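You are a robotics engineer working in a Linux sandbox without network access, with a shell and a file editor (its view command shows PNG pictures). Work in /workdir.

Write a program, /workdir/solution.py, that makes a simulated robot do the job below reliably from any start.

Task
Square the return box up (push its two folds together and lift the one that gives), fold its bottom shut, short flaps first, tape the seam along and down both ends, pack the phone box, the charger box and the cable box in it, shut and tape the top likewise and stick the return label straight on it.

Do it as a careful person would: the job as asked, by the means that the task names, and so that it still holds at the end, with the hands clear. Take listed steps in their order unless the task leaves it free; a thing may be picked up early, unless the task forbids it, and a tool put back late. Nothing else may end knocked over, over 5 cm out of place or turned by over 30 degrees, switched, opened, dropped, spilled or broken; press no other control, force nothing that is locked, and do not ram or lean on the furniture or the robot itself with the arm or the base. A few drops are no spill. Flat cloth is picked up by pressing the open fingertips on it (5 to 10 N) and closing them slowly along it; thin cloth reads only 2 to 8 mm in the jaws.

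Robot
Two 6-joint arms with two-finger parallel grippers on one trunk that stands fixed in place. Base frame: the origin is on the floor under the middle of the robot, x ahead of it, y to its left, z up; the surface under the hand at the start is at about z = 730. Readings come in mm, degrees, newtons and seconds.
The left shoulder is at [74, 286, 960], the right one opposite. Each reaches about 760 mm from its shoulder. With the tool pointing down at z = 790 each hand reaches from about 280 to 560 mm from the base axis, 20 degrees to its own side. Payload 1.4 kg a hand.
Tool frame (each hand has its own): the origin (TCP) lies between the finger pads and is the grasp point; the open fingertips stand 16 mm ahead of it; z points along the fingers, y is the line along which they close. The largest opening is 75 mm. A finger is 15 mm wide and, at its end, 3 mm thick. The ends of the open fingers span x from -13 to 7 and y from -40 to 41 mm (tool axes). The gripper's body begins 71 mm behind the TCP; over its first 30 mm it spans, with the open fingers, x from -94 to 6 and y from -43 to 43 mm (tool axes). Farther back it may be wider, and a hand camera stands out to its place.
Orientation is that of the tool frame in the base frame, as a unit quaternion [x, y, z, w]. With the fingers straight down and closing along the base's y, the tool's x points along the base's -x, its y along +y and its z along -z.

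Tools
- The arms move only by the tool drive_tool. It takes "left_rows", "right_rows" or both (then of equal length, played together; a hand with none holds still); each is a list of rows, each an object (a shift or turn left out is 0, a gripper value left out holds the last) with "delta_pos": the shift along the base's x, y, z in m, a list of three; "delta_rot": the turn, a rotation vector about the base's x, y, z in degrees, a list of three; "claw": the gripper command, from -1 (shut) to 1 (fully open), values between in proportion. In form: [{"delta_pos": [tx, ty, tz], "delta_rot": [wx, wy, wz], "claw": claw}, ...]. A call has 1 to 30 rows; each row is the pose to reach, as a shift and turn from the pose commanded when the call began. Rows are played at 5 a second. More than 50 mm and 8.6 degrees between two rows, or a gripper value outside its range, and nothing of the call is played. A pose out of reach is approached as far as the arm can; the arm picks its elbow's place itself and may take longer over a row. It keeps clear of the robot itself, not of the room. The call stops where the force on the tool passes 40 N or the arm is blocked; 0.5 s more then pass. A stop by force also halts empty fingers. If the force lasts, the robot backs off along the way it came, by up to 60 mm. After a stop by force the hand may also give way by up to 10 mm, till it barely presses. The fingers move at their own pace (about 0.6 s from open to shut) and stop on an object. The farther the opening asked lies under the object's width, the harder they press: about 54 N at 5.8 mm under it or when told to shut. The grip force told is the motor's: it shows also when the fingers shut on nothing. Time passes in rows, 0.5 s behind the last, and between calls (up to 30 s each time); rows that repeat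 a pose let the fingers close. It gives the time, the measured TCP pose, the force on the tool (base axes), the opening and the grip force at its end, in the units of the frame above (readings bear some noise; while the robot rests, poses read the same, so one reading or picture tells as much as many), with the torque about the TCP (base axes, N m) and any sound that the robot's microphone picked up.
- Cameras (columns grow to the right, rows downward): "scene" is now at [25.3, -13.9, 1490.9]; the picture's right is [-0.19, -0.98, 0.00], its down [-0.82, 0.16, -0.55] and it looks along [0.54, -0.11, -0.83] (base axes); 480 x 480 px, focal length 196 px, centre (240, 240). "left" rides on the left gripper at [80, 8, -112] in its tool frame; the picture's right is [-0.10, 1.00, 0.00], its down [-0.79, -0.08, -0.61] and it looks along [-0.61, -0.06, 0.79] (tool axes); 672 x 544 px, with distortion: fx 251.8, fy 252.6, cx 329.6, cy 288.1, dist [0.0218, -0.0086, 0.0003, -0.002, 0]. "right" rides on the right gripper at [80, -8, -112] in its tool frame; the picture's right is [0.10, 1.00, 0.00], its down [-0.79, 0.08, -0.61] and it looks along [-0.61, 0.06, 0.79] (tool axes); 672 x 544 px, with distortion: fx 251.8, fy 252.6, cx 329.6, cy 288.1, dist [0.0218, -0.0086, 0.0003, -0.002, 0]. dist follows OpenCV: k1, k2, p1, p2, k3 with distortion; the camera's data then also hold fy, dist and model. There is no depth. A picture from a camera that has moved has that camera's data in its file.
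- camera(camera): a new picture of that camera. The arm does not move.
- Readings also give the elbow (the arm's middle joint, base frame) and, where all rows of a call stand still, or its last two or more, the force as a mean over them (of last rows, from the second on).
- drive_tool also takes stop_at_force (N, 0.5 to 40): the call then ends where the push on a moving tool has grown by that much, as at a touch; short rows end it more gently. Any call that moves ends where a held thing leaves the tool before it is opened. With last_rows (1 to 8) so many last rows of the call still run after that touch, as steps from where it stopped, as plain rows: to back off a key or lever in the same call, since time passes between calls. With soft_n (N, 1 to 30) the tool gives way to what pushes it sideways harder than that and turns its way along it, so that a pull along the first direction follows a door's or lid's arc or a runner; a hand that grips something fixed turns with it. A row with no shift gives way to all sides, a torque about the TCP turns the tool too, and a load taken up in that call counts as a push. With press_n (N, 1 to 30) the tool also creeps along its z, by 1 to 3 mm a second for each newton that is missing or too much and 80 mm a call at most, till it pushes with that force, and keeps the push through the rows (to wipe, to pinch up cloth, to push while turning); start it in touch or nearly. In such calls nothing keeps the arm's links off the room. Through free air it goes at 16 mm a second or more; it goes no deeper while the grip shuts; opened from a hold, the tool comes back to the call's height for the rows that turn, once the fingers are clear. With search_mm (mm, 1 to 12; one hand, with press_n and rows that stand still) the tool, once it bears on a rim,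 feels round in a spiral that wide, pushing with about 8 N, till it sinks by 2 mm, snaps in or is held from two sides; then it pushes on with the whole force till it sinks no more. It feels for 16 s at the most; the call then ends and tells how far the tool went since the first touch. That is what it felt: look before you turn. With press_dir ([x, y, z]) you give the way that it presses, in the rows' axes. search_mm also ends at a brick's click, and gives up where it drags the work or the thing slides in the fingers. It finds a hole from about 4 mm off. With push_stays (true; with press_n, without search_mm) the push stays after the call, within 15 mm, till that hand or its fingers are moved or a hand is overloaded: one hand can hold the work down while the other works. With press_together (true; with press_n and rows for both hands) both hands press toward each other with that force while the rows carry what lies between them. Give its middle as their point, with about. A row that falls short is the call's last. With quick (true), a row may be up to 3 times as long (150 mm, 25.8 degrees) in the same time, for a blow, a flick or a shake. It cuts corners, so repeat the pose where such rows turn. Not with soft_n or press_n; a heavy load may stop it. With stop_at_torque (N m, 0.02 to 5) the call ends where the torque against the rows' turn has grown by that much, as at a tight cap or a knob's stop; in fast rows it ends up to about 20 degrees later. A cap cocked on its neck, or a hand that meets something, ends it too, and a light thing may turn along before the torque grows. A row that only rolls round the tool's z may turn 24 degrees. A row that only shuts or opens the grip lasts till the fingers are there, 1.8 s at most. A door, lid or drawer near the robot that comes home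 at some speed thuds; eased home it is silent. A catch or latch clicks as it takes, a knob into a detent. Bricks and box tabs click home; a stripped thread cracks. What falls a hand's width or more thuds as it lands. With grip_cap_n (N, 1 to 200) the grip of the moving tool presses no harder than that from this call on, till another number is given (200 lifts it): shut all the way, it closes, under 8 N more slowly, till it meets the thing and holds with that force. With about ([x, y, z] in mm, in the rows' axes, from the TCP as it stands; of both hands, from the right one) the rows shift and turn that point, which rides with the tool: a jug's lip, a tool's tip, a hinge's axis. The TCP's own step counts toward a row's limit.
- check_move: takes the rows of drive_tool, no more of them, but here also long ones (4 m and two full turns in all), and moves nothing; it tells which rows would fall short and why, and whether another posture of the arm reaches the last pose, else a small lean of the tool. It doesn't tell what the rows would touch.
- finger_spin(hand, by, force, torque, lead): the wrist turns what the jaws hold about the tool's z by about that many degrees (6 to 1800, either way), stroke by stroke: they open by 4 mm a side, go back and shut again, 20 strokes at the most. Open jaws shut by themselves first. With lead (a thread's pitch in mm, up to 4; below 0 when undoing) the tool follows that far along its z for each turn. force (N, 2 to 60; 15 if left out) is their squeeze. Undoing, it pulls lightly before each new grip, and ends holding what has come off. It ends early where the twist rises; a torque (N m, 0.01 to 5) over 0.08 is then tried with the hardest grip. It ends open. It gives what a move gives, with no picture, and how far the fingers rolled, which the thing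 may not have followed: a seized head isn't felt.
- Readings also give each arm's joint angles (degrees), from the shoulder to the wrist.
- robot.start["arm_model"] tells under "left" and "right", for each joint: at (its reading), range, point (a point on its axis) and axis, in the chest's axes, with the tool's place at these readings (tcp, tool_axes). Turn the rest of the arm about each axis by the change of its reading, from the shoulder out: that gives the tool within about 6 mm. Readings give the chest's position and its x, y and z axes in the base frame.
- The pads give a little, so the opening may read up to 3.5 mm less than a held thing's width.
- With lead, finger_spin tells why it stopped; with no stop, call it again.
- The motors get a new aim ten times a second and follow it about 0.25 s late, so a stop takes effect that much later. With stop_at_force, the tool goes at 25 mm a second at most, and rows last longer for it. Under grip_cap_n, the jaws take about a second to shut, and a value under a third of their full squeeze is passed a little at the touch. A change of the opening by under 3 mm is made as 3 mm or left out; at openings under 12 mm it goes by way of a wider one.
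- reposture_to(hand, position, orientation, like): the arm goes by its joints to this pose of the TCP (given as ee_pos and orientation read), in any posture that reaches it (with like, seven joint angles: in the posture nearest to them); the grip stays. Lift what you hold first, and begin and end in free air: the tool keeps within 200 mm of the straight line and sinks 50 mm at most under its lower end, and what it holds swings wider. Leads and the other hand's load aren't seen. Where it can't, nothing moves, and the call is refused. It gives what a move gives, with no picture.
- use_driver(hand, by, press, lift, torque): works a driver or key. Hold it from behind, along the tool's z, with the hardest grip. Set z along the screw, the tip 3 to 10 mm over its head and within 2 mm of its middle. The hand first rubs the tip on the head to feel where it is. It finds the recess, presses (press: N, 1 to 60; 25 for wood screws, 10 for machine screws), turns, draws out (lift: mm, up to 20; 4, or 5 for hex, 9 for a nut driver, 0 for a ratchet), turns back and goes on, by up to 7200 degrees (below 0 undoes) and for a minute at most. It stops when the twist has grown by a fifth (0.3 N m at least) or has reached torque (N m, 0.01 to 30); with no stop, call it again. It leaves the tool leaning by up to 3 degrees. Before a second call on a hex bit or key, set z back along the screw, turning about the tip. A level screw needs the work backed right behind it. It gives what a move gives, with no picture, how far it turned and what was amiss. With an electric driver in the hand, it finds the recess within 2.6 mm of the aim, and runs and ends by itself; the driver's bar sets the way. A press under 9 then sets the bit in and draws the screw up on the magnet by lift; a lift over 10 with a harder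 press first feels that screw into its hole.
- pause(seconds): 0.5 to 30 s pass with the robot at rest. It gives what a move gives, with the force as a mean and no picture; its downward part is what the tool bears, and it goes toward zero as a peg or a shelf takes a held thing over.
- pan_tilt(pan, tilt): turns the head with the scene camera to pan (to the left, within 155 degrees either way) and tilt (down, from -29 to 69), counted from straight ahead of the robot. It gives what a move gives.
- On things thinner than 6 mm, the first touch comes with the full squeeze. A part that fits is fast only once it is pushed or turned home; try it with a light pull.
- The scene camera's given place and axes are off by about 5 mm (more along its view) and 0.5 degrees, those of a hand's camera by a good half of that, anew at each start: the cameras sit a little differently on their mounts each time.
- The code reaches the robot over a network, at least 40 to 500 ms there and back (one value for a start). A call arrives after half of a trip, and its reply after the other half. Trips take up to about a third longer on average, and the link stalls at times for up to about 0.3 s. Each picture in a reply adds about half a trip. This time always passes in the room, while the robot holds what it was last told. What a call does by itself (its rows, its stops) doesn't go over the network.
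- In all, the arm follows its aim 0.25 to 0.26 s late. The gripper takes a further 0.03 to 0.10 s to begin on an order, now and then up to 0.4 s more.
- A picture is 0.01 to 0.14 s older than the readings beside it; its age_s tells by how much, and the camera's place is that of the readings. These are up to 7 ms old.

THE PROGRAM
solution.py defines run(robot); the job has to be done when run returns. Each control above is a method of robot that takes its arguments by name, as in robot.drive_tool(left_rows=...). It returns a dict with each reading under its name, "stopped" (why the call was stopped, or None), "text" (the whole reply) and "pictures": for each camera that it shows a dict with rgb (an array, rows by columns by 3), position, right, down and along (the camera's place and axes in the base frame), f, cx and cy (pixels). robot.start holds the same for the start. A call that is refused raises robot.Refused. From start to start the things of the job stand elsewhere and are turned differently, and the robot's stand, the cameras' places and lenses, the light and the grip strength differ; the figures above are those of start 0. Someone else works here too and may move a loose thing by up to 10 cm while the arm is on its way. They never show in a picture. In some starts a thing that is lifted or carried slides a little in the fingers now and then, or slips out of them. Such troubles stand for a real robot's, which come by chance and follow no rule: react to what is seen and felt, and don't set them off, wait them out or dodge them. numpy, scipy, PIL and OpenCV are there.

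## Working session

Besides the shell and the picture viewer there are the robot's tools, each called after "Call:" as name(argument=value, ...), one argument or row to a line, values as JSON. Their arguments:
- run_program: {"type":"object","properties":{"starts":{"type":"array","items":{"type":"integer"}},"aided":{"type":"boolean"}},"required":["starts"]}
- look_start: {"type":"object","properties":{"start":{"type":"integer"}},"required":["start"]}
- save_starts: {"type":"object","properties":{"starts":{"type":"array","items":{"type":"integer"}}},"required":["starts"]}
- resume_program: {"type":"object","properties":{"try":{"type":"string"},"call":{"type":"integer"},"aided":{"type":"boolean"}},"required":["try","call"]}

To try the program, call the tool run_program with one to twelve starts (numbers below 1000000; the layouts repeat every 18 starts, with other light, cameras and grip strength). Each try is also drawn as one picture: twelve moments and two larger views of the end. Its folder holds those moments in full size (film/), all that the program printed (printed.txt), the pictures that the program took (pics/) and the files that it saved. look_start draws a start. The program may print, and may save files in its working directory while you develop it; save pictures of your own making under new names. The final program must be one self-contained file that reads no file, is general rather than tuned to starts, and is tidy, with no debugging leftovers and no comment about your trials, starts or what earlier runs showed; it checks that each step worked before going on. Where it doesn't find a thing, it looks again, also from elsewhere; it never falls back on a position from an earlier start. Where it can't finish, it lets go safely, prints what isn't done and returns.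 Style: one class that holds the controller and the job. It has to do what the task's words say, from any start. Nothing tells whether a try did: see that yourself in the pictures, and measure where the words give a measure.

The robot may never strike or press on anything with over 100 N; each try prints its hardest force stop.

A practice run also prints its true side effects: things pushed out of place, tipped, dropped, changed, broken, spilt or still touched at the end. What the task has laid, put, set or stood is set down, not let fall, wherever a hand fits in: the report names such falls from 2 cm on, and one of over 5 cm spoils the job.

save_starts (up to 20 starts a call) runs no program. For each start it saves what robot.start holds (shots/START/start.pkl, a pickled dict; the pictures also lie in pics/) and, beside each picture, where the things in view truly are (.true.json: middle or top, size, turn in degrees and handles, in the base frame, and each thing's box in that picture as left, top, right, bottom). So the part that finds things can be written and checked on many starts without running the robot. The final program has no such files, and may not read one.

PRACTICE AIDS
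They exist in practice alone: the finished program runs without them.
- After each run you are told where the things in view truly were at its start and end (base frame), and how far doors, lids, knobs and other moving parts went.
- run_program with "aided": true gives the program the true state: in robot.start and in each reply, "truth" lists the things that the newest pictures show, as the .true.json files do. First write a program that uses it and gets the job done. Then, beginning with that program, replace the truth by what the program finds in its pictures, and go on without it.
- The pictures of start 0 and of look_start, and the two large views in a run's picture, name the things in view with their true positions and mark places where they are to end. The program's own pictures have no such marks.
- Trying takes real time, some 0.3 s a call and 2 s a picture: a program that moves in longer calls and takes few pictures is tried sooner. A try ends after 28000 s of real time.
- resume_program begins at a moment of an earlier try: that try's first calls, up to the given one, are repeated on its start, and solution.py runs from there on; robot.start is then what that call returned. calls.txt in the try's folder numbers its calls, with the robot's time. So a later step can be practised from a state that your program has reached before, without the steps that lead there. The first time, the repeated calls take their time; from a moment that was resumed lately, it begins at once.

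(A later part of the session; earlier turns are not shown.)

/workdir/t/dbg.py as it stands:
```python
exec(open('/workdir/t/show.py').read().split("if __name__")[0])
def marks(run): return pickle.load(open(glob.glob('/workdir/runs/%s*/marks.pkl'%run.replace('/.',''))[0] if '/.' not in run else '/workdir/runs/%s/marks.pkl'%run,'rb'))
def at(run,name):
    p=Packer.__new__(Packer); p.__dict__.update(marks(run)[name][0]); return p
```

Call:
run_program(
  starts=[1032,1033,1034,1035,1036,1037,1038,1039,1040,1041,1042,1043],
)

```text
start 1032: the program ran to its end; ended at 1455 s after 721 calls; force stops 0; side effects: none; picture: runs/126_start1032/film.png
truly, at the start (base frame, mm): phone box middle [638.0, 191.0, 745.0], turned -12.0 degrees; return box inside top [376.0, -199.0, 804.0], turned -94.0 degrees; charger box middle [382.0, 44.0, 747.0], turned 104.0 degrees; cable box middle [536.0, -25.0, 743.0], turned -6.0 degrees; return label middle [661.0, 28.0, 805.0], turned -90.0 degrees; return box left bottom flap middle [340.0, -171.0, 738.0], turned to 0.0 degrees (shut 90.0, open 0.0); return box front bottom flap middle [334.0, -196.0, 732.0], turned to 0.0 degrees (shut 90.0, open 0.0); return box left wall middle [417.0, -176.0, 738.0], turned to 2.0 degrees (shut 90.0, open 0.0); return box back bottom flap middle [325.0, -336.0, 741.0], turned to 0.0 degrees (shut 90.0, open 0.0); return box left top flap middle [494.0, -181.0, 738.0], turned to 0.0 degrees (shut 90.0, open 0.0); return box back wall middle [406.0, -341.0, 741.0], turned to 178.0 degrees (shut 90.0, open 0.0); return box front top flap middle [496.0, -206.0, 732.0], turned to 0.0 degrees (shut 90.0, open 0.0); return box back top flap middle [488.0, -346.0,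 741.0], turned to 0.0 degrees (shut 90.0, open 0.0); label feeder middle [687.0, 28.0, 767.0], turned -90.0 degrees
truly, at the end (base frame, mm): return box middle [485.0, -97.0, 777.0], turned -48.0 degrees; return label middle [455.0, -130.0, 825.0], turned -139.0 degrees; red tape gun middle [535.0, -570.0, 759.0], turned 27.0 degrees; return box back top flap middle [404.0, -169.0, 823.0], turned to 90.1 degrees (shut 90.0, open 0.0)
truly, parts that move: return box left bottom flap turns from 90 (shut) to 0 (open) degrees: 0 at the start, 0 to 117 on the way, 89.7 at the end; return box front bottom flap turns from 90 (shut) to 0 (open) degrees: 0 at the start, -0.4 to 90.3 on the way, 90 at the end; return box left wall turns from 90 (shut) to 0 (open) degrees: 2 at the start, 2 to 135 on the way, 89.8 at the end; return box back bottom flap turns from 90 (shut) to 0 (open) degrees: 0 at the start, -28.8 to 90.3 on the way, 90 at the end; return box left top flap turns from 90 (shut) to 0 (open) degrees: 0 at the start, 0 to 103.3 on the way, 89.9 at the end; return box back wall turns from 90 (shut) to 0 (open) degrees: 178 at the start, 45 to 178 on the way, 90.2 at the end; return box front top flap turns from 90 (shut) to 0 (open) degrees: 0 at the start, -21.2 to 90.3 on the way, 90.2 at the end; return box back top flap turns from 90 (shut) to 0 (open) degrees: 0 at the start, -10.8 to 90.3 on the way, 90.1 at the end
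The box is folded, packed, taped and labelled.

start 1033: the program ran to its end; ended at 1395 s after 646 calls; force stops 0; side effects: none; picture: runs/126_start1033/film.png
truly, at the start (base frame, mm): return box middle [505.0, -211.0, 732.0], turned -106.0 degrees; phone box middle [645.0, 193.0, 745.0], turned 156.0 degrees; return box inside top [467.0, -199.0, 803.0], turned -106.0 degrees; charger box middle [359.0, 53.0, 747.0], turned -37.0 degrees; cable box middle [525.0, 16.0, 743.0], turned -146.0 degrees; return label middle [647.0, 22.0, 805.0], turned -92.0 degrees; return box back bottom flap middle [388.0, -322.0, 741.0], turned to 0.0 degrees (shut 90.0, open 0.0); return box front bottom flap middle [427.0, -188.0, 732.0], turned to 0.0 degrees (shut 90.0, open 0.0); return box left bottom flap middle [438.0, -165.0, 738.0], turned to 0.0 degrees (shut 90.0, open 0.0); return box right bottom flap middle [384.0, -347.0, 734.0], turned to -0.0 degrees (shut 90.0, open 0.0); return box back wall middle [466.0, -345.0, 741.0], turned to 178.0 degrees (shut 90.0, open 0.0); return box left wall middle [512.0, -187.0, 738.0], turned to 2.0 degrees (shut 90.0, open 0.0); return box back top flap middle [544.0, -368.0, 741.0], turned to 0.0 degrees (shut 90.0, open 0.0); return box left top flap middle [587.0, -209.0, 738.0], turned to 0.0 degrees (shut 90.0, open 0.0); return box front top flap middle [583.0, -234.0, 732.0], turned to 0.0 degrees (shut 90.0, open 0.0); label feeder middle [673.0, 21.0, 767.0], turned -92.0 degrees
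truly, at the end (base frame, mm): return box middle [485.0, -101.0, 777.0], turned -48.0 degrees; return label middle [456.0, -134.0, 825.0], turned -139.0 degrees; red tape gun middle [506.0, -583.0, 759.0], turned -5.0 degrees
truly, parts that move: return box back bottom flap turns from 90 (shut) to 0 (open) degrees: 0 at the start, -29.2 to 90.3 on the way, 90 at the end; return box front bottom flap turns from 90 (shut) to 0 (open) degrees: 0 at the start, -0.5 to 90.3 on the way, 90 at the end; return box left bottom flap turns from 90 (shut) to 0 (open) degrees: 0 at the start, 0 to 116.4 on the way, 89.7 at the end; return box right bottom flap turns from 90 (shut) to 0 (open) degrees: -0 at the start, -0 to 112.9 on the way, 89.7 at the end; return box back wall turns from 90 (shut) to 0 (open) degrees: 178 at the start, 45 to 178 on the way, 90.2 at the end; return box left wall turns from 90 (shut) to 0 (open) degrees: 2 at the start, 2 to 135 on the way, 89.8 at the end; return box back top flap turns from 90 (shut) to 0 (open) degrees: 0 at the start, -10.6 to 90.2 on the way, 89.9 at the end; return box left top flap turns from 90 (shut) to 0 (open) degrees: 0 at the start, -0.1 to 103.3 on the way, 89.7 at the end
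The box is folded, packed, taped and labelled.

start 1034: the program ran to its end; ended at 1599 s after 695 calls; force stops 0; side effects: none; picture: runs/126_start1034/film.png
truly, at the start (base frame, mm): return box middle [557.0, -230.0, 732.0], turned -109.0 degrees; phone box middle [513.0, 165.0, 745.0], turned 123.0 degrees; return box inside top [519.0, -217.0, 803.0], turned -109.0 degrees; charger box middle [379.0, -84.0, 747.0], turned 116.0 degrees; cable box middle [503.0, 0.0, 743.0], turned -99.0 degrees; return label middle [650.0, -8.0, 805.0], turned -107.0 degrees; return box front bottom flap middle [480.0, -204.0, 732.0], turned to 0.0 degrees (shut 90.0, open 0.0); return box back bottom flap middle [435.0, -336.0, 741.0], turned to 0.0 degrees (shut 90.0, open 0.0); return box left bottom flap middle [491.0, -181.0, 738.0], turned to 0.0 degrees (shut 90.0, open 0.0); return box right bottom flap middle [430.0, -361.0, 734.0], turned to -0.0 degrees (shut 90.0, open 0.0); return box left wall middle [565.0, -206.0, 738.0], turned to 2.0 degrees (shut 90.0, open 0.0); return box back wall middle [512.0, -362.0, 741.0], turned to 178.0 degrees (shut 90.0, open 0.0); return box left top flap middle [638.0, -231.0, 738.0], turned to 0.0 degrees (shut 90.0, open 0.0); return box front top flap middle [634.0, -256.0, 732.0], turned to 0.0 degrees (shut 90.0, open 0.0); return box back top flap middle [589.0, -388.0, 741.0], turned to 0.0 degrees (shut 90.0, open 0.0); label feeder middle [674.0, -16.0, 767.0], turned -107.0 degrees
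truly, at the end (base frame, mm): return box middle [488.0, -120.0, 777.0], turned -48.0 degrees; return label middle [455.0, -154.0, 826.0], turned -139.0 degrees; red tape gun middle [529.0, -601.0, 759.0], turned -8.0 degrees; return box back top flap middle [408.0, -192.0, 823.0], turned to 90.1 degrees (shut 90.0, open 0.0); return box back wall middle [381.0, -216.0, 777.0], turned to 90.2 degrees (shut 90.0, open 0.0)
truly, parts that move: return box front bottom flap turns from 90 (shut) to 0 (open) degrees: 0 at the start, -0.6 to 90.3 on the way, 90 at the end; return box back bottom flap turns from 90 (shut) to 0 (open) degrees: 0 at the start, -28.7 to 90.3 on the way, 90 at the end; return box left bottom flap turns from 90 (shut) to 0 (open) degrees: 0 at the start, 0 to 117.6 on the way, 89.7 at the end; return box right bottom flap turns from 90 (shut) to 0 (open) degrees: -0 at the start, -0 to 111.7 on the way, 89.7 at the end; return box left wall turns from 90 (shut) to 0 (open) degrees: 2 at the start, 2 to 135 on the way, 89.8 at the end; return box back wall turns from 90 (shut) to 0 (open) degrees: 178 at the start, 45 to 178 on the way, 90.2 at the end; return box left top flap turns from 90 (shut) to 0 (open) degrees: 0 at the start, 0 to 103.3 on the way, 89.9 at the end; return box front top flap turns from 90 (shut) to 0 (open) degrees: 0 at the start, -21.3 to 90.3 on the way, 90.2 at the end
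The box is folded, packed, taped and labelled.

start 1035: the program ran to its end; ended at 1399 s after 758 calls; force stops 0; side effects: none; picture: runs/126_start1035/film.png
truly, at the start (base frame, mm): return box middle [480.0, -131.0, 732.0], turned -95.0 degrees; phone box middle [460.0, 148.0, 745.0], turned 1.0 degrees; return box inside top [441.0, -127.0, 803.0], turned -95.0 degrees; charger box middle [629.0, 311.0, 747.0], turned -69.0 degrees; cable box middle [613.0, 15.0, 743.0], turned 1.0 degrees; return label middle [598.0, 151.0, 805.0], turned -104.0 degrees; return box left bottom flap middle [406.0, -99.0, 738.0], turned to 0.0 degrees (shut 90.0, open 0.0); return box front bottom flap middle [399.0, -123.0, 732.0], turned to 0.0 degrees (shut 90.0, open 0.0); return box left wall middle [483.0, -106.0, 738.0], turned to 2.0 degrees (shut 90.0, open 0.0); return box back bottom flap middle [386.0, -263.0, 741.0], turned to 0.0 degrees (shut 90.0, open 0.0); return box back wall middle [467.0, -270.0, 741.0], turned to 178.0 degrees (shut 90.0, open 0.0); return box left top flap middle [560.0, -113.0, 738.0], turned to 0.0 degrees (shut 90.0, open 0.0); return box front top flap middle [561.0, -138.0, 732.0], turned to 0.0 degrees (shut 90.0, open 0.0); label feeder middle [623.0, 144.0, 767.0], turned -104.0 degrees; return box back top flap middle [548.0, -278.0, 741.0], turned to 0.0 degrees (shut 90.0, open 0.0)
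truly, at the end (base frame, mm): return box middle [485.0, -101.0, 777.0], turned -48.0 degrees; return label middle [450.0, -142.0, 825.0], turned -139.0 degrees; red tape gun middle [519.0, -545.0, 759.0], turned 5.0 degrees
truly, parts that move: return box left bottom flap turns from 90 (shut) to 0 (open) degrees: 0 at the start, 0 to 116.7 on the way, 89.7 at the end; return box front bottom flap turns from 90 (shut) to 0 (open) degrees: 0 at the start, -0.6 to 90.3 on the way, 90 at the end; return box left wall turns from 90 (shut) to 0 (open) degrees: 2 at the start, 2 to 135 on the way, 89.8 at the end; return box back bottom flap turns from 90 (shut) to 0 (open) degrees: 0 at the start, -29.1 to 90.2 on the way, 90 at the end; return box back wall turns from 90 (shut) to 0 (open) degrees: 178 at the start, 45 to 178 on the way, 90.2 at the end; return box left top flap turns from 90 (shut) to 0 (open) degrees: 0 at the start, 0 to 103.4 on the way, 89.7 at the end; return box front top flap turns from 90 (shut) to 0 (open) degrees: 0 at the start, -20.7 to 90 on the way, 89.9 at the end; return box back top flap turns from 90 (shut) to 0 (open) degrees: 0 at the start, -10.3 to 90.1 on the way, 89.9 at the end
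The box is folded, packed, taped and labelled.

start 1036: the program ran to its end; ended at 1291 s after 721 calls; force stops 1, the hardest at 40 N; side effects: none; picture: runs/126_start1036/film.png
truly, at the start (base frame, mm): return box middle [386.0, -276.0, 732.0], turned -122.0 degrees; phone box middle [496.0, 140.0, 745.0], turned -58.0 degrees; return box inside top [352.0, -255.0, 803.0], turned -122.0 degrees; charger box middle [420.0, -50.0, 747.0], turned -134.0 degrees; cable box middle [717.0, 56.0, 743.0], turned 158.0 degrees; return label middle [626.0, -78.0, 805.0], turned -107.0 degrees; return box left bottom flap middle [333.0, -213.0, 738.0], turned to 0.0 degrees (shut 90.0, open 0.0); return box front bottom flap middle [317.0, -233.0, 732.0], turned to 0.0 degrees (shut 90.0, open 0.0); return box left wall middle [399.0, -254.0, 738.0], turned to 2.0 degrees (shut 90.0, open 0.0); return box back bottom flap middle [242.0, -351.0, 741.0], turned to 0.0 degrees (shut 90.0, open 0.0); return box back wall middle [311.0, -394.0, 741.0], turned to 178.0 degrees (shut 90.0, open 0.0); return box left top flap middle [465.0, -295.0, 738.0], turned to 0.0 degrees (shut 90.0, open 0.0); return box right bottom flap middle [232.0, -375.0, 734.0], turned to -0.0 degrees (shut 90.0, open 0.0); return box front top flap middle [455.0, -319.0, 732.0], turned to 0.0 degrees (shut 90.0, open 0.0); return box back top flap middle [380.0, -437.0, 741.0], turned to 0.0 degrees (shut 90.0, open 0.0); label feeder middle [651.0, -86.0, 767.0], turned -107.0 degrees
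truly, at the end (base frame, mm): return box middle [486.0, -199.0, 777.0], turned -49.0 degrees; return label middle [452.0, -238.0, 825.0], turned -139.0 degrees; return box back top flap middle [405.0, -271.0, 823.0], turned to 90.1 degrees (shut 90.0, open 0.0); return box right top flap middle [472.0, -292.0, 819.0], turned to 89.9 degrees (shut 90.0, open 0.0); return box back wall middle [378.0, -294.0, 777.0], turned to 90.2 degrees (shut 90.0, open 0.0); return box right wall middle [496.0, -319.0, 777.0], turned to 89.8 degrees (shut 90.0, open 0.0); return box front top flap middle [459.0, -223.0, 823.0], turned to 90.2 degrees (shut 90.0, open 0.0); return box left top flap middle [392.0, -201.0, 819.0], turned to 89.9 degrees (shut 90.0, open 0.0)
truly, parts that move: return box left bottom flap turns from 90 (shut) to 0 (open) degrees: 0 at the start, 0 to 116.9 on the way, 89.7 at the end; return box front bottom flap turns from 90 (shut) to 0 (open) degrees: 0 at the start, -0.4 to 90.3 on the way, 90.1 at the end; return box left wall turns from 90 (shut) to 0 (open) degrees: 2 at the start, 2 to 135 on the way, 89.8 at the end; return box back bottom flap turns from 90 (shut) to 0 (open) degrees: 0 at the start, -27.7 to 90.3 on the way, 90 at the end; return box back wall turns from 90 (shut) to 0 (open) degrees: 178 at the start, 45 to 178 on the way, 90.2 at the end; return box left top flap turns from 90 (shut) to 0 (open) degrees: 0 at the start, 0 to 103.3 on the way, 89.9 at the end; return box right bottom flap turns from 90 (shut) to 0 (open) degrees: -0 at the start, -0 to 110.6 on the way, 89.7 at the end; return box front top flap turns from 90 (shut) to 0 (open) degrees: 0 at the start, -21.8 to 90.3 on the way, 90.2 at the end
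The box is folded, packed, taped and labelled.

start 1037: the program ran to its end; ended at 1345 s after 665 calls; force stops 0; side effects: none; picture: runs/126_start1037/film.png
truly, at the start (base frame, mm): return box middle [456.0, -160.0, 732.0], turned -98.0 degrees; phone box middle [369.0, 164.0, 745.0], turned -58.0 degrees; return box inside top [417.0, -155.0, 803.0], turned -98.0 degrees; charger box middle [367.0, 25.0, 747.0], turned -164.0 degrees; cable box middle [557.0, 23.0, 743.0], turned 1.0 degrees; return label middle [681.0, 8.0, 805.0], turned -88.0 degrees; return box back bottom flap middle [357.0, -288.0, 741.0], turned to 0.0 degrees (shut 90.0, open 0.0); return box front bottom flap middle [376.0, -149.0, 732.0], turned to 0.0 degrees (shut 90.0, open 0.0); return box left bottom flap middle [383.0, -125.0, 738.0], turned to 0.0 degrees (shut 90.0, open 0.0); return box back wall middle [438.0, -299.0, 741.0], turned to 178.0 degrees (shut 90.0, open 0.0); return box left wall middle [460.0, -135.0, 738.0], turned to 2.0 degrees (shut 90.0, open 0.0); return box back top flap middle [518.0, -310.0, 741.0], turned to 0.0 degrees (shut 90.0, open 0.0); return box front top flap middle [537.0, -171.0, 732.0], turned to 0.0 degrees (shut 90.0, open 0.0); return box left top flap middle [536.0, -145.0, 738.0], turned to 0.0 degrees (shut 90.0, open 0.0)
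truly, at the end (base frame, mm): return box middle [487.0, -103.0, 777.0], turned -48.0 degrees; return label middle [456.0, -135.0, 825.0], turned -139.0 degrees; red tape gun middle [503.0, -594.0, 759.0], turned -2.0 degrees; return box back top flap middle [407.0, -174.0, 823.0], turned to 90.0 degrees (shut 90.0, open 0.0)
truly, parts that move: return box back bottom flap turns from 90 (shut) to 0 (open) degrees: 0 at the start, -28.4 to 90.2 on the way, 90 at the end; return box front bottom flap turns from 90 (shut) to 0 (open) degrees: 0 at the start, -0.7 to 90.3 on the way, 90 at the end; return box left bottom flap turns from 90 (shut) to 0 (open) degrees: 0 at the start, 0 to 116.3 on the way, 89.7 at the end; return box back wall turns from 90 (shut) to 0 (open) degrees: 178 at the start, 45 to 178 on the way, 90.2 at the end; return box left wall turns from 90 (shut) to 0 (open) degrees: 2 at the start, 2 to 135 on the way, 89.8 at the end; return box back top flap turns from 90 (shut) to 0 (open) degrees: 0 at the start, -10.5 to 90.3 on the way, 90 at the end; return box front top flap turns from 90 (shut) to 0 (open) degrees: 0 at the start, -21.2 to 90.2 on the way, 90 at the end; return box left top flap turns from 90 (shut) to 0 (open) degrees: 0 at the start, -0.5 to 103.3 on the way, 89.7 at the end
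The box is folded, packed, taped and labelled.

start 1038: the program ran to its end; ended at 1631 s after 728 calls; force stops 0; side effects: none; picture: runs/126_start1038/film.png
truly, at the start (base frame, mm): return box middle [530.0, -245.0, 732.0], turned -103.0 degrees; phone box middle [406.0, 109.0, 745.0], turned 163.0 degrees; return box inside top [492.0, -236.0, 803.0], turned -103.0 degrees; charger box middle [324.0, -121.0, 747.0], turned 32.0 degrees; cable box middle [449.0, -18.0, 743.0], turned 35.0 degrees; return label middle [642.0, 12.0, 805.0], turned -65.0 degrees; return box left bottom flap middle [460.0, -203.0, 738.0], turned to 0.0 degrees (shut 90.0, open 0.0); return box front bottom flap middle [451.0, -227.0, 732.0], turned to 0.0 degrees (shut 90.0, open 0.0); return box back bottom flap middle [420.0, -363.0, 741.0], turned to 0.0 degrees (shut 90.0, open 0.0); return box left wall middle [536.0, -220.0, 738.0], turned to 2.0 degrees (shut 90.0, open 0.0); return box back wall middle [499.0, -381.0, 741.0], turned to 178.0 degrees (shut 90.0, open 0.0); return box left top flap middle [611.0, -237.0, 738.0], turned to 0.0 degrees (shut 90.0, open 0.0); return box front top flap middle [610.0, -263.0, 732.0], turned to 0.0 degrees (shut 90.0, open 0.0)
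truly, at the end (base frame, mm): return box middle [550.0, -242.0, 777.0], turned -48.0 degrees; return label middle [515.0, -279.0, 825.0], turned -139.0 degrees; return box back top flap middle [469.0, -314.0, 823.0], turned to 90.0 degrees (shut 90.0, open 0.0); return box back wall middle [443.0, -338.0, 777.0], turned to 90.2 degrees (shut 90.0, open 0.0); return box right top flap middle [537.0, -336.0, 819.0], turned to 89.7 degrees (shut 90.0, open 0.0); return box left top flap middle [456.0, -244.0, 819.0], turned to 89.7 degrees (shut 90.0, open 0.0); return box front top flap middle [523.0, -266.0, 823.0], turned to 90.0 degrees (shut 90.0, open 0.0); return box right wall middle [560.0, -363.0, 777.0], turned to 89.8 degrees (shut 90.0, open 0.0); red tape gun middle [543.0, -628.0, 759.0], turned 9.0 degrees
truly, parts that move: return box left bottom flap turns from 90 (shut) to 0 (open) degrees: 0 at the start, 0 to 118.4 on the way, 89.7 at the end; return box front bottom flap turns from 90 (shut) to 0 (open) degrees: 0 at the start, -0.7 to 90.3 on the way, 90 at the end; return box back bottom flap turns from 90 (shut) to 0 (open) degrees: 0 at the start, -28.1 to 90.3 on the way, 90 at the end; return box left wall turns from 90 (shut) to 0 (open) degrees: 2 at the start, 2 to 135 on the way, 89.8 at the end; return box back wall turns from 90 (shut) to 0 (open) degrees: 178 at the start, 45 to 178 on the way, 90.2 at the end; return box left top flap turns from 90 (shut) to 0 (open) degrees: 0 at the start, 0 to 103.3 on the way, 89.7 at the end; return box front top flap turns from 90 (shut) to 0 (open) degrees: 0 at the start, -20 to 90.2 on the way, 90 at the end; return box back top flap turns from 90 (shut) to 0 (open) degrees: 0 at the start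, -10.6 to 90.3 on the way, 90 at the end
The box is folded, packed, taped and labelled.

start 1039: the program ran to its end; ended at 1404 s after 645 calls; force stops 0; side effects: none; picture: runs/126_start1039/film.png
truly, at the start (base frame, mm): phone box middle [330.0, 81.0, 745.0], turned 86.0 degrees; return box inside top [404.0, -192.0, 803.0], turned -116.0 degrees; charger box middle [511.0, 97.0, 747.0], turned 78.0 degrees; cable box middle [626.0, 123.0, 743.0], turned 175.0 degrees; return label middle [676.0, 16.0, 805.0], turned -96.0 degrees; return box back bottom flap middle [305.0, -299.0, 741.0], turned to 0.0 degrees (shut 90.0, open 0.0); return box front bottom flap middle [367.0, -173.0, 732.0], turned to 0.0 degrees (shut 90.0, open 0.0); return box back wall middle [377.0, -335.0, 741.0], turned to 178.0 degrees (shut 90.0, open 0.0); return box left bottom flap middle [381.0, -153.0, 738.0], turned to 0.0 degrees (shut 90.0, open 0.0); return box left wall middle [451.0, -187.0, 738.0], turned to 2.0 degrees (shut 90.0, open 0.0); return box back top flap middle [450.0, -371.0, 741.0], turned to 0.0 degrees (shut 90.0, open 0.0); return box left top flap middle [520.0, -221.0, 738.0], turned to 0.0 degrees (shut 90.0, open 0.0); return box front top flap middle [512.0, -245.0, 732.0], turned to 0.0 degrees (shut 90.0, open 0.0)
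truly, at the end (base frame, mm): return box middle [486.0, -102.0, 777.0], turned -48.0 degrees; return label middle [451.0, -135.0, 825.0], turned -139.0 degrees; red tape gun middle [465.0, -583.0, 759.0], turned -14.0 degrees; return box back top flap middle [405.0, -174.0, 823.0], turned to 90.1 degrees (shut 90.0, open 0.0)
truly, parts that move: return box back bottom flap turns from 90 (shut) to 0 (open) degrees: 0 at the start, -27.3 to 90.3 on the way, 90 at the end; return box front bottom flap turns from 90 (shut) to 0 (open) degrees: 0 at the start, -0.9 to 90.3 on the way, 90 at the end; return box back wall turns from 90 (shut) to 0 (open) degrees: 178 at the start, 45 to 178 on the way, 90.2 at the end; return box left bottom flap turns from 90 (shut) to 0 (open) degrees: 0 at the start, 0 to 117 on the way, 89.7 at the end; return box left wall turns from 90 (shut) to 0 (open) degrees: 2 at the start, 2 to 135 on the way, 89.8 at the end; return box back top flap turns from 90 (shut) to 0 (open) degrees: 0 at the start, -10.3 to 90.3 on the way, 90.1 at the end; return box left top flap turns from 90 (shut) to 0 (open) degrees: 0 at the start, 0 to 103.3 on the way, 89.9 at the end; return box front top flap turns from 90 (shut) to 0 (open) degrees: 0 at the start, -20.3 to 90.3 on the way, 90.2 at the end
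The box is folded, packed, taped and labelled.

start 1040: the program ran to its end; ended at 1320 s after 665 calls; force stops 0; side effects: none; picture: runs/126_start1040/film.png
truly, at the start (base frame, mm): phone box middle [526.0, 166.0, 745.0], turned 179.0 degrees; return box inside top [440.0, -214.0, 803.0], turned -77.0 degrees; charger box middle [485.0, 54.0, 747.0], turned 13.0 degrees; cable box middle [318.0, -13.0, 743.0], turned -121.0 degrees; return label middle [625.0, -10.0, 805.0], turned -90.0 degrees; return box left bottom flap middle [397.0, -198.0, 738.0], turned to 0.0 degrees (shut 90.0, open 0.0); return box front bottom flap middle [399.0, -223.0, 732.0], turned to 0.0 degrees (shut 90.0, open 0.0); return box back bottom flap middle [430.0, -360.0, 741.0], turned to 0.0 degrees (shut 90.0, open 0.0); return box left wall middle [473.0, -181.0, 738.0], turned to 2.0 degrees (shut 90.0, open 0.0); return box back wall middle [509.0, -342.0, 741.0], turned to 178.0 degrees (shut 90.0, open 0.0); return box left top flap middle [548.0, -163.0, 738.0], turned to 0.0 degrees (shut 90.0, open 0.0); return box front top flap middle [557.0, -187.0, 732.0], turned to 0.0 degrees (shut 90.0, open 0.0); return box back top flap middle [589.0, -324.0, 741.0], turned to 0.0 degrees (shut 90.0, open 0.0)
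truly, at the end (base frame, mm): return box middle [471.0, -181.0, 777.0], turned -48.0 degrees; return label middle [436.0, -217.0, 825.0], turned -139.0 degrees; return box back top flap middle [391.0, -253.0, 823.0], turned to 90.2 degrees (shut 90.0, open 0.0); return box back wall middle [364.0, -276.0, 777.0], turned to 90.2 degrees (shut 90.0, open 0.0); red tape gun middle [499.0, -628.0, 759.0], turned 20.0 degrees; return box front top flap middle [445.0, -204.0, 823.0], turned to 90.2 degrees (shut 90.0, open 0.0); return box left top flap middle [377.0, -183.0, 819.0], turned to 89.9 degrees (shut 90.0, open 0.0)
truly, parts that move: return box left bottom flap turns from 90 (shut) to 0 (open) degrees: 0 at the start, 0 to 117.4 on the way, 89.7 at the end; return box front bottom flap turns from 90 (shut) to 0 (open) degrees: 0 at the start, -0.5 to 90.3 on the way, 90 at the end; return box back bottom flap turns from 90 (shut) to 0 (open) degrees: 0 at the start, -27.7 to 90.3 on the way, 90 at the end; return box left wall turns from 90 (shut) to 0 (open) degrees: 2 at the start, 2 to 135 on the way, 89.8 at the end; return box back wall turns from 90 (shut) to 0 (open) degrees: 178 at the start, 45 to 178 on the way, 90.2 at the end; return box left top flap turns from 90 (shut) to 0 (open) degrees: 0 at the start, 0 to 103.3 on the way, 89.9 at the end; return box front top flap turns from 90 (shut) to 0 (open) degrees: 0 at the start, -19.7 to 90.3 on the way, 90.2 at the end; return box back top flap turns from 90 (shut) to 0 (open) degrees: 0 at the start, -10.4 to 90.3 on the way, 90.2 at the end
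The box is folded, packed, taped and labelled.

start 1041: the program ran to its end; ended at 1499 s after 713 calls; force stops 0; side effects: none; picture: runs/126_start1041/film.png
truly, at the start (base frame, mm): phone box middle [358.0, 136.0, 745.0], turned 39.0 degrees; return box inside top [514.0, -229.0, 803.0], turned -172.0 degrees; charger box middle [371.0, -51.0, 747.0], turned -147.0 degrees; cable box middle [502.0, -25.0, 743.0], turned -99.0 degrees; return label middle [607.0, 43.0, 805.0], turned -82.0 degrees; return box right bottom flap middle [345.0, -213.0, 734.0], turned to -0.0 degrees (shut 90.0, open 0.0); return box back bottom flap middle [370.0, -206.0, 741.0], turned to 0.0 degrees (shut 90.0, open 0.0); return box right wall middle [356.0, -290.0, 734.0], turned to 2.0 degrees (shut 90.0, open 0.0); return box back wall middle [381.0, -287.0, 741.0], turned to 178.0 degrees (shut 90.0, open 0.0); return box right top flap middle [366.0, -367.0, 734.0], turned to -0.0 degrees (shut 90.0, open 0.0); return box back top flap middle [392.0, -367.0, 741.0], turned to 0.0 degrees (shut 90.0, open 0.0); return box front bottom flap middle [508.0, -187.0, 732.0], turned to 0.0 degrees (shut 90.0, open 0.0); return box left bottom flap middle [534.0, -188.0, 738.0], turned to 0.0 degrees (shut 90.0, open 0.0); return box left wall middle [544.0, -264.0, 738.0], turned to 2.0 degrees (shut 90.0, open 0.0); return box front top flap middle [531.0, -348.0, 732.0], turned to 0.0 degrees (shut 90.0, open 0.0); return box left top flap middle [555.0, -341.0, 738.0], turned to 0.0 degrees (shut 90.0, open 0.0)
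truly, at the end (base frame, mm): return box middle [488.0, -161.0, 777.0], turned -49.0 degrees; return label middle [455.0, -199.0, 825.0], turned -139.0 degrees; red tape gun middle [500.0, -600.0, 759.0], turned 36.0 degrees; return box back top flap middle [407.0, -232.0, 823.0], turned to 90.1 degrees (shut 90.0, open 0.0); return box back wall middle [380.0, -256.0, 777.0], turned to 90.2 degrees (shut 90.0, open 0.0)
truly, parts that move: return box right bottom flap turns from 90 (shut) to 0 (open) degrees: -0 at the start, -0 to 115.2 on the way, 89.7 at the end; return box back bottom flap turns from 90 (shut) to 0 (open) degrees: 0 at the start, -27.8 to 90.2 on the way, 90 at the end; return box right wall turns from 90 (shut) to 0 (open) degrees: 2 at the start, 2 to 135 on the way, 89.8 at the end; return box back wall turns from 90 (shut) to 0 (open) degrees: 178 at the start, 45 to 178 on the way, 90.2 at the end; return box right top flap turns from 90 (shut) to 0 (open) degrees: -0 at the start, -0.1 to 105 on the way, 89.8 at the end; return box back top flap turns from 90 (shut) to 0 (open) degrees: 0 at the start, -10.8 to 90.3 on the way, 90.1 at the end; return box front bottom flap turns from 90 (shut) to 0 (open) degrees: 0 at the start, -0.9 to 90.3 on the way, 90 at the end; return box left bottom flap turns from 90 (shut) to 0 (open) degrees: 0 at the start, 0 to 117 on the way, 89.7 at the end
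The box is folded, packed, taped and labelled.

start 1042: the program ran to its end; ended at 1271 s after 705 calls; force stops 0; side effects: none; picture: runs/126_start1042/film.png
truly, at the start (base frame, mm): return box middle [408.0, -171.0, 732.0], turned -113.0 degrees; phone box middle [578.0, 235.0, 745.0], turned 169.0 degrees; return box inside top [372.0, -155.0, 803.0], turned -113.0 degrees; charger box middle [325.0, 37.0, 747.0], turned 95.0 degrees; cable box middle [493.0, 99.0, 743.0], turned -61.0 degrees; return label middle [649.0, 60.0, 805.0], turned -87.0 degrees; return box back wall middle [353.0, -299.0, 741.0], turned to 178.0 degrees (shut 90.0, open 0.0); return box left wall middle [418.0, -148.0, 738.0], turned to 2.0 degrees (shut 90.0, open 0.0); return box back bottom flap middle [278.0, -267.0, 741.0], turned to 0.0 degrees (shut 90.0, open 0.0); return box front bottom flap middle [334.0, -139.0, 732.0], turned to 0.0 degrees (shut 90.0, open 0.0); return box back top flap middle [428.0, -331.0, 741.0], turned to 0.0 degrees (shut 90.0, open 0.0); return box left bottom flap middle [347.0, -117.0, 738.0], turned to 0.0 degrees (shut 90.0, open 0.0); return box front top flap middle [483.0, -203.0, 732.0], turned to 0.0 degrees (shut 90.0, open 0.0); return box left top flap middle [489.0, -178.0, 738.0], turned to 0.0 degrees (shut 90.0, open 0.0); red tape gun middle [514.0, -455.0, 759.0], turned 24.0 degrees; box leaflet middle [797.0, -230.0, 863.0], turned -90.0 degrees
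truly, at the end (base frame, mm): return box middle [485.0, -100.0, 777.0], turned -48.0 degrees; return label middle [452.0, -140.0, 825.0], turned -138.0 degrees; red tape gun middle [522.0, -460.0, 759.0], turned 26.0 degrees; return box back top flap middle [405.0, -173.0, 823.0], turned to 90.1 degrees (shut 90.0, open 0.0)
truly, parts that move: return box back wall turns from 90 (shut) to 0 (open) degrees: 178 at the start, 45 to 178 on the way, 90.2 at the end; return box left wall turns from 90 (shut) to 0 (open) degrees: 2 at the start, 2 to 135 on the way, 89.8 at the end; return box back bottom flap turns from 90 (shut) to 0 (open) degrees: 0 at the start, -27.4 to 90.3 on the way, 90 at the end; return box front bottom flap turns from 90 (shut) to 0 (open) degrees: 0 at the start, -0.7 to 90.3 on the way, 90 at the end; return box back top flap turns from 90 (shut) to 0 (open) degrees: 0 at the start, -10.1 to 90.3 on the way, 90.1 at the end; return box left bottom flap turns from 90 (shut) to 0 (open) degrees: 0 at the start, 0 to 116.8 on the way, 89.7 at the end; return box front top flap turns from 90 (shut) to 0 (open) degrees: 0 at the start, -23.4 to 90.3 on the way, 90.2 at the end; return box left top flap turns from 90 (shut) to 0 (open) degrees: 0 at the start, 0 to 103.3 on the way, 89.9 at the end
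The box is folded, packed, taped and labelled.

start 1043: the program ran to its end; ended at 1450 s after 680 calls; force stops 0; side effects: none; picture: runs/126_start1043/film.png
truly, at the start (base frame, mm): return box middle [497.0, -252.0, 732.0], turned -138.0 degrees; phone box middle [686.0, 121.0, 745.0], turned 141.0 degrees; return box inside top [470.0, -223.0, 803.0], turned -138.0 degrees; charger box middle [473.0, 154.0, 747.0], turned -66.0 degrees; cable box middle [412.0, -73.0, 743.0], turned -89.0 degrees; return label middle [660.0, -27.0, 805.0], turned -92.0 degrees; return box back bottom flap middle [339.0, -287.0, 741.0], turned to 0.0 degrees (shut 90.0, open 0.0); return box front bottom flap middle [442.0, -192.0, 732.0], turned to 0.0 degrees (shut 90.0, open 0.0); return box left bottom flap middle [463.0, -178.0, 738.0], turned to 0.0 degrees (shut 90.0, open 0.0); return box back wall middle [393.0, -347.0, 741.0], turned to 178.0 degrees (shut 90.0, open 0.0); return box left wall middle [515.0, -235.0, 738.0], turned to 2.0 degrees (shut 90.0, open 0.0); return box back top flap middle [448.0, -407.0, 741.0], turned to 0.0 degrees (shut 90.0, open 0.0); return box left top flap middle [567.0, -293.0, 738.0], turned to 0.0 degrees (shut 90.0, open 0.0); red tape gun middle [429.0, -562.0, 759.0], turned -5.0 degrees; label feeder middle [686.0, -27.0, 767.0], turned -92.0 degrees
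truly, at the end (base frame, mm): return box middle [483.0, -178.0, 777.0], turned -48.0 degrees; return label middle [452.0, -213.0, 825.0], turned -138.0 degrees; red tape gun middle [425.0, -564.0, 759.0], turned -4.0 degrees; return box back top flap middle [403.0, -250.0, 823.0], turned to 89.9 degrees (shut 90.0, open 0.0); return box back wall middle [376.0, -274.0, 777.0], turned to 90.1 degrees (shut 90.0, open 0.0); return box front top flap middle [456.0, -202.0, 823.0], turned to 90.0 degrees (shut 90.0, open 0.0); return box left top flap middle [389.0, -180.0, 819.0], turned to 89.7 degrees (shut 90.0, open 0.0)
truly, parts that move: return box back bottom flap turns from 90 (shut) to 0 (open) degrees: 0 at the start, -28.8 to 90.3 on the way, 90 at the end; return box front bottom flap turns from 90 (shut) to 0 (open) degrees: 0 at the start, -0.6 to 90.3 on the way, 90 at the end; return box left bottom flap turns from 90 (shut) to 0 (open) degrees: 0 at the start, 0 to 116.7 on the way, 89.7 at the end; return box back wall turns from 90 (shut) to 0 (open) degrees: 178 at the start, 45 to 178 on the way, 90.1 at the end; return box left wall turns from 90 (shut) to 0 (open) degrees: 2 at the start, 2 to 135 on the way, 89.9 at the end; return box back top flap turns from 90 (shut) to 0 (open) degrees: 0 at the start, -10.8 to 90.2 on the way, 89.9 at the end; return box left top flap turns from 90 (shut) to 0 (open) degrees: 0 at the start, 0 to 103.4 on the way, 89.7 at the end; return box right bottom flap turns from 90 (shut) to 0 (open) degrees: -0 at the start, -0 to 105.7 on the way, 89.7 at the end
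The box is folded, packed, taped and labelled.
```

View /workdir/runs/126_start1036/film.png

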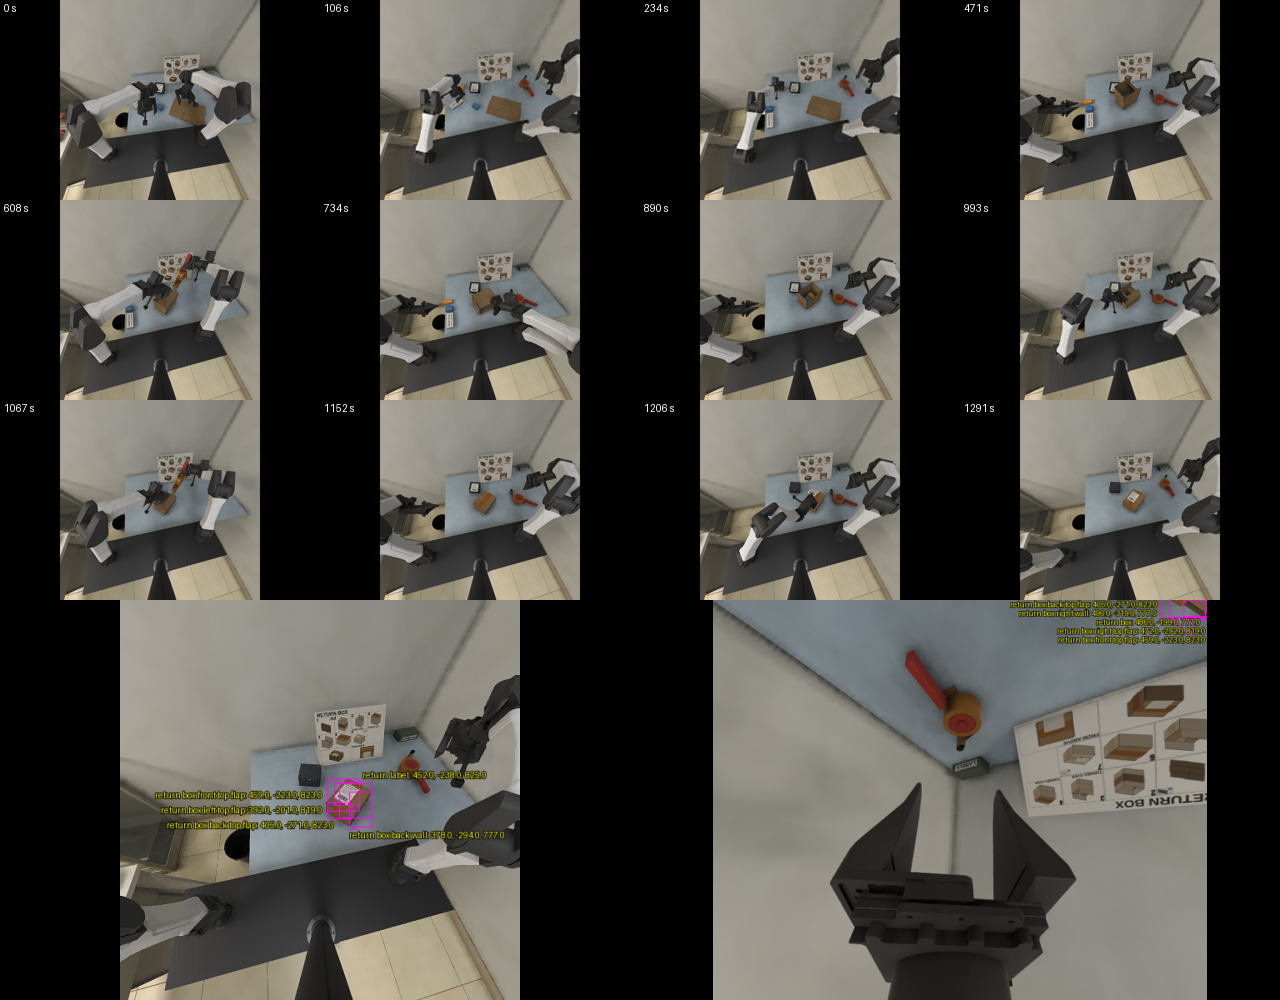

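```bash
cd /workdir; cp solution.py tmp/solution_126.py; cp -r src tmp/src_126; ls runs/126_start1036 runs/126_start1036/film; for d in runs/126_*; do echo $d; cat $d/printed.txt; done; grep -n -i "force\|stop" runs/126_start1036/calls.txt | head -20; python3 -c "
from PIL import Image;print(Image.open('runs/126_start1036/film.png').size)"
```

```text
runs/126_start1036:
calls.txt
film
film.png
pics
printed.txt
solution.py

runs/126_start1036/film:
00_0s.png
01_106s.png
02_234s.png
03_471s.png
04_608s.png
05_734s.png
06_890s.png
07_993s.png
08_1067s.png
09_1152s.png
10_1206s.png
11_1291s.png
runs/126_start1032
The box is folded, packed, taped and labelled.
runs/126_start1033
The box is folded, packed, taped and labelled.
runs/126_start1034
The box is folded, packed, taped and labelled.
runs/126_start1035
The box is folded, packed, taped and labelled.
runs/126_start1036
The box is folded, packed, taped and labelled.
runs/126_start1037
The box is folded, packed, taped and labelled.
runs/126_start1038
The box is folded, packed, taped and labelled.
runs/126_start1039
The box is folded, packed, taped and labelled.
runs/126_start1040
The box is folded, packed, taped and labelled.
runs/126_start1041
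The box is folded, packed, taped and labelled.
runs/126_start1042
The box is folded, packed, taped and labelled.
runs/126_start1043
The box is folded, packed, taped and labelled.
(1280, 1000)
```

```bash
cd /workdir && head -5 runs/126_start1036/calls.txt | cut -c1-300; cut -d' ' -f3- runs/126_start1036/calls.txt | sed 's/[0-9.-]\+//g' | sort | uniq -c | sort -rn | head; ls runs/126_start1036/pics | wc -l; ls runs/126_start1036/pics | tail -30; cat t/q4.py; sed -n 1715,1850p solution.py
```

```text
1 0.8 s reposture_to
2 1.5 s reposture_to
3 5.8 s drive_tool
4 8.8 s drive_tool
5 9.9 s pan_tilt
    469 s drive_tool
    158 s camera
     87 s pause
      6 s reposture_to
      1 s pan_tilt
322
703_right.json
703_right.png
709_scene.json
709_scene.png
710_left.json
710_left.png
711_right.json
711_right.png
718_scene.json
718_scene.png
719_scene.json
719_scene.png
720_right.json
720_right.png
740_scene.json
740_scene.png
741_left.json
741_left.png
742_right.json
742_right.png
743_scene.json
743_scene.png
744_left.json
744_left.png
745_right.json
745_right.png
748_right.json
748_right.png
759_right.json
759_right.png
exec(open('/workdir/t/dbg.py').read())
ims=[]
for run,idx in zip(sys.argv[1::2],sys.argv[2::2]):
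  L=load(run)
  for i in eval(idx):
    p=restore(L[i]); v=view(p,L[i]); im=np.clip(v.rgb*1.3,0,255).astype(np.uint8)
    if v.camera=='scene': im=cv2.resize(im[100:380,130:480],(593,480),interpolation=cv2.INTER_CUBIC)
    else: im=cv2.resize(im,(593,480))
    cv2.putText(im,str(i),(5,25),0,.8,(255,255,0),2); ims.append(im)
montage([scale(i,.7) for i in ims])
                self.bring_box(self.plan_label(), (14, 180))
                self.watch()
                continue
            swivel = min(swivels[1:-1] or swivels, key=abs)
            self.travel("left", peeling(self.things["label"], swivel)[0])
            if self.look("label") < 15:
                break
        else:
            raise RuntimeError("the label is out of reach")
        path = peeling(self.things["label"], swivel)
        self.go(step=20, left=path[1])
        drift = -0.7 * self.miss("left")
        self.go(step=8, left=[moved(spot, drift) for spot in path[2:4]])
        if self.grip("left", 0) > 3:
            raise RuntimeError("the fingers missed the label")
        self.swivel, self.things["feeder"] = swivel, self.things.pop("label")
        self.go(step=8, left=path[4:])

    def lay_label(self):
        """Let the label's hanging end down on the box, pin it there and draw the fingers out from under it."""
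        self.travel("left", self.rim(laying(self.swivel)[0]))
        self.things["label"] = self.things["feeder"].copy()
        if self.measure("label", [self.picture("scene")], 10, 8) > FITS:
            self.swivel, self.things["label"] = None, self.things.pop("feeder")
            raise RuntimeError("the label has stayed on its feeder")
        del self.things["label"]
        self.look("box", ["scene", "right"])
        path = [self.rim(spot) for spot in laying(self.swivel)]
        self.go(left=path[1])
        drift = -0.7 * self.miss("left")
        self.go(step=5, turn=3, left=[moved(spot, drift) for spot in path[2:6]])
        self.things["sticker"] = np.array([*self.rim(dab(0, 0)).point[:2], self.things["box"][2]])
        self.travel("right", self.rim(dab(39, 0, 60)))
        self.go(step=15, right=self.rim(dab(39, 0, 4)))
        self.go(rows=4, right=self.rim(dab(39, 0, 0, 5)))
        self.swivel = None
        self.go(rows=4, left=path[6])
        self.go(step=5, left=path[7:11])
        self.go(left=path[11])
        self.shift("right", 60 * Z)

    def press_label(self):
        """Press the label down all over, and see that it lies straight on the top."""
        self.watch("left")
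        self.travel("right", self.rim(dab(39, 0, 60)))
        places = ((39, 0), (0, 0), (-39, 0), (-45, -24), (-45, 24), (0, 24), (0, -24), (45, -24), (45, 24))
        self.go(rows=2, right=[self.rim(dab(*place, *touch)) for place in places for touch in ((14,), (2,), (0, 7), (0, 7), (2,), (14,))])
        self.shift("right", 60 * Z)
        self.see_box()
        self.look("sticker")
        self.labelled = near(self.things["sticker"], np.array([*self.rim(dab(0, 0)).point[:2], self.things["box"][2]]), (30, 8))

    # ------------------------------------------------------------ the job
    def gun_is_back(self):
        return "gun" not in self.homes or "gun" not in self.carried() and not self.lie["gun"] and near(self.things["gun"], self.homes["gun"], (25, 15))

    def put_gun_back(self):
        if self.sealed and self.room_round("gun", [self.homes["gun"]]) < 12:
            self.bring_box(TAPING)
        self.move_gun(self.homes["gun"], (20, 10))

    def undone(self):
        """What is left to do, in order, each with the step that does it."""
        if not self.surveyed:
            return [("find the things, fold, pack, tape and label the box", self.survey)]
        skew, *flaps = self.things["box"][3:]
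        bottom, lying, folded = not self.bottom_shut, self.stance == "lying", min(flaps) > LEANING
        steps = [(bottom and lying and skew < 65, "square the box up", self.square_up),
                 (bottom and lying, "stand the box bottom up", self.stand_up),
                 (bottom and not folded, "fold the bottom shut", self.crease),
                 (bottom and not self.sealed, "tape the bottom", self.seal),
                 (bottom, "turn the box over", self.lay_down),
                 (bottom or lying, "stand the box upright", self.stand_up),
                 *((name in self.things, f"pack the {name} box", functools.partial(self.pack, name)) for name in ITEMS),
                 (bottom or not folded, "fold the top shut", self.crease),
                 (bottom or not self.sealed, "tape the top", self.seal),
                 ("label" in self.things, "take the label", self.peel_label),
                 ("sticker" not in self.things, "lay the label on the box", self.lay_label),
                 (not self.labelled, "press the label on straight", self.press_label),
                 (not self.gun_is_back(), "put the tape gun back", self.put_gun_back)]
        return [(what, step) for due, what, step in steps if due]

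    def attempt(self, *steps):
        """Do the steps; give what went wrong, if anything did."""
        try:
            for step in steps:
                step()
        except (RuntimeError, ValueError, self.robot.Refused) as trouble:
            return trouble

    def work(self):
        """Do the job. Where a step goes wrong, get clear, look everything over and go on from what is seen."""
        tries, trouble = Counter(), None
        while self.undone() and tries[self.undone()[0][0]] < TRIES:
            what, step = self.undone()[0]
            tries[what] += 1
            self.latitude = 0.5 if tries[what] in (3, 5) else 1
            trouble = self.attempt(step)
            if trouble:
                self.attempt(self.recover, self.review)
        if not self.gun_is_back() and self.attempt(self.put_gun_back):
            self.attempt(self.recover)
        for hand in HANDS:
            self.attempt(functools.partial(self.park, hand))
        if self.undone():
            print(f"Not done: {'; '.join(what for what, _ in self.undone())}.", f"Last trouble: {trouble}." * bool(trouble))
        else:
            print("The box is folded, packed, taped and labelled.")

    def recover(self):
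        """Take the hands off the work, and put what they carry back where it came from."""
        self.rebase()
        for hand in HANDS:
            with contextlib.suppress(RuntimeError):
                has_label = hand == "left" and self.swivel is not None
                if not self.held[hand] and not has_label and self.opening[hand] < self.width(hand) + 1:
                    self.grip(hand, min(OPEN, self.width(hand) + 22))
                rest = self.aim[hand]
                retreats = [above(rest, rise, back) for rise, back in ((50, 0),) * bool(self.held[hand]) + ((25, 55), (0, 55), (40, 0), (0, 25))]
                self.go(step=15, **{hand: next((spot for spot in retreats if self.leeway(hand, spot) > 4), rest)})
        for hand in HANDS:
            with contextlib.suppress(RuntimeError):
                if self.held[hand]:
                    self.carry(hand, self.held[hand].source, 30)

    def review(self):
        """Look the table over for whatever may have moved."""
        if not self.surveyed:
            return
        self.park()
        view, lost = self.picture("scene"), {}
        for name in (*ITEMS, "gun"):
            if name in self.things and name not in self.carried():
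                lost[name] = self.things[name].copy()
                if self.measure(name, [view], 10, 8) > FITS:
                    del lost[name]
```

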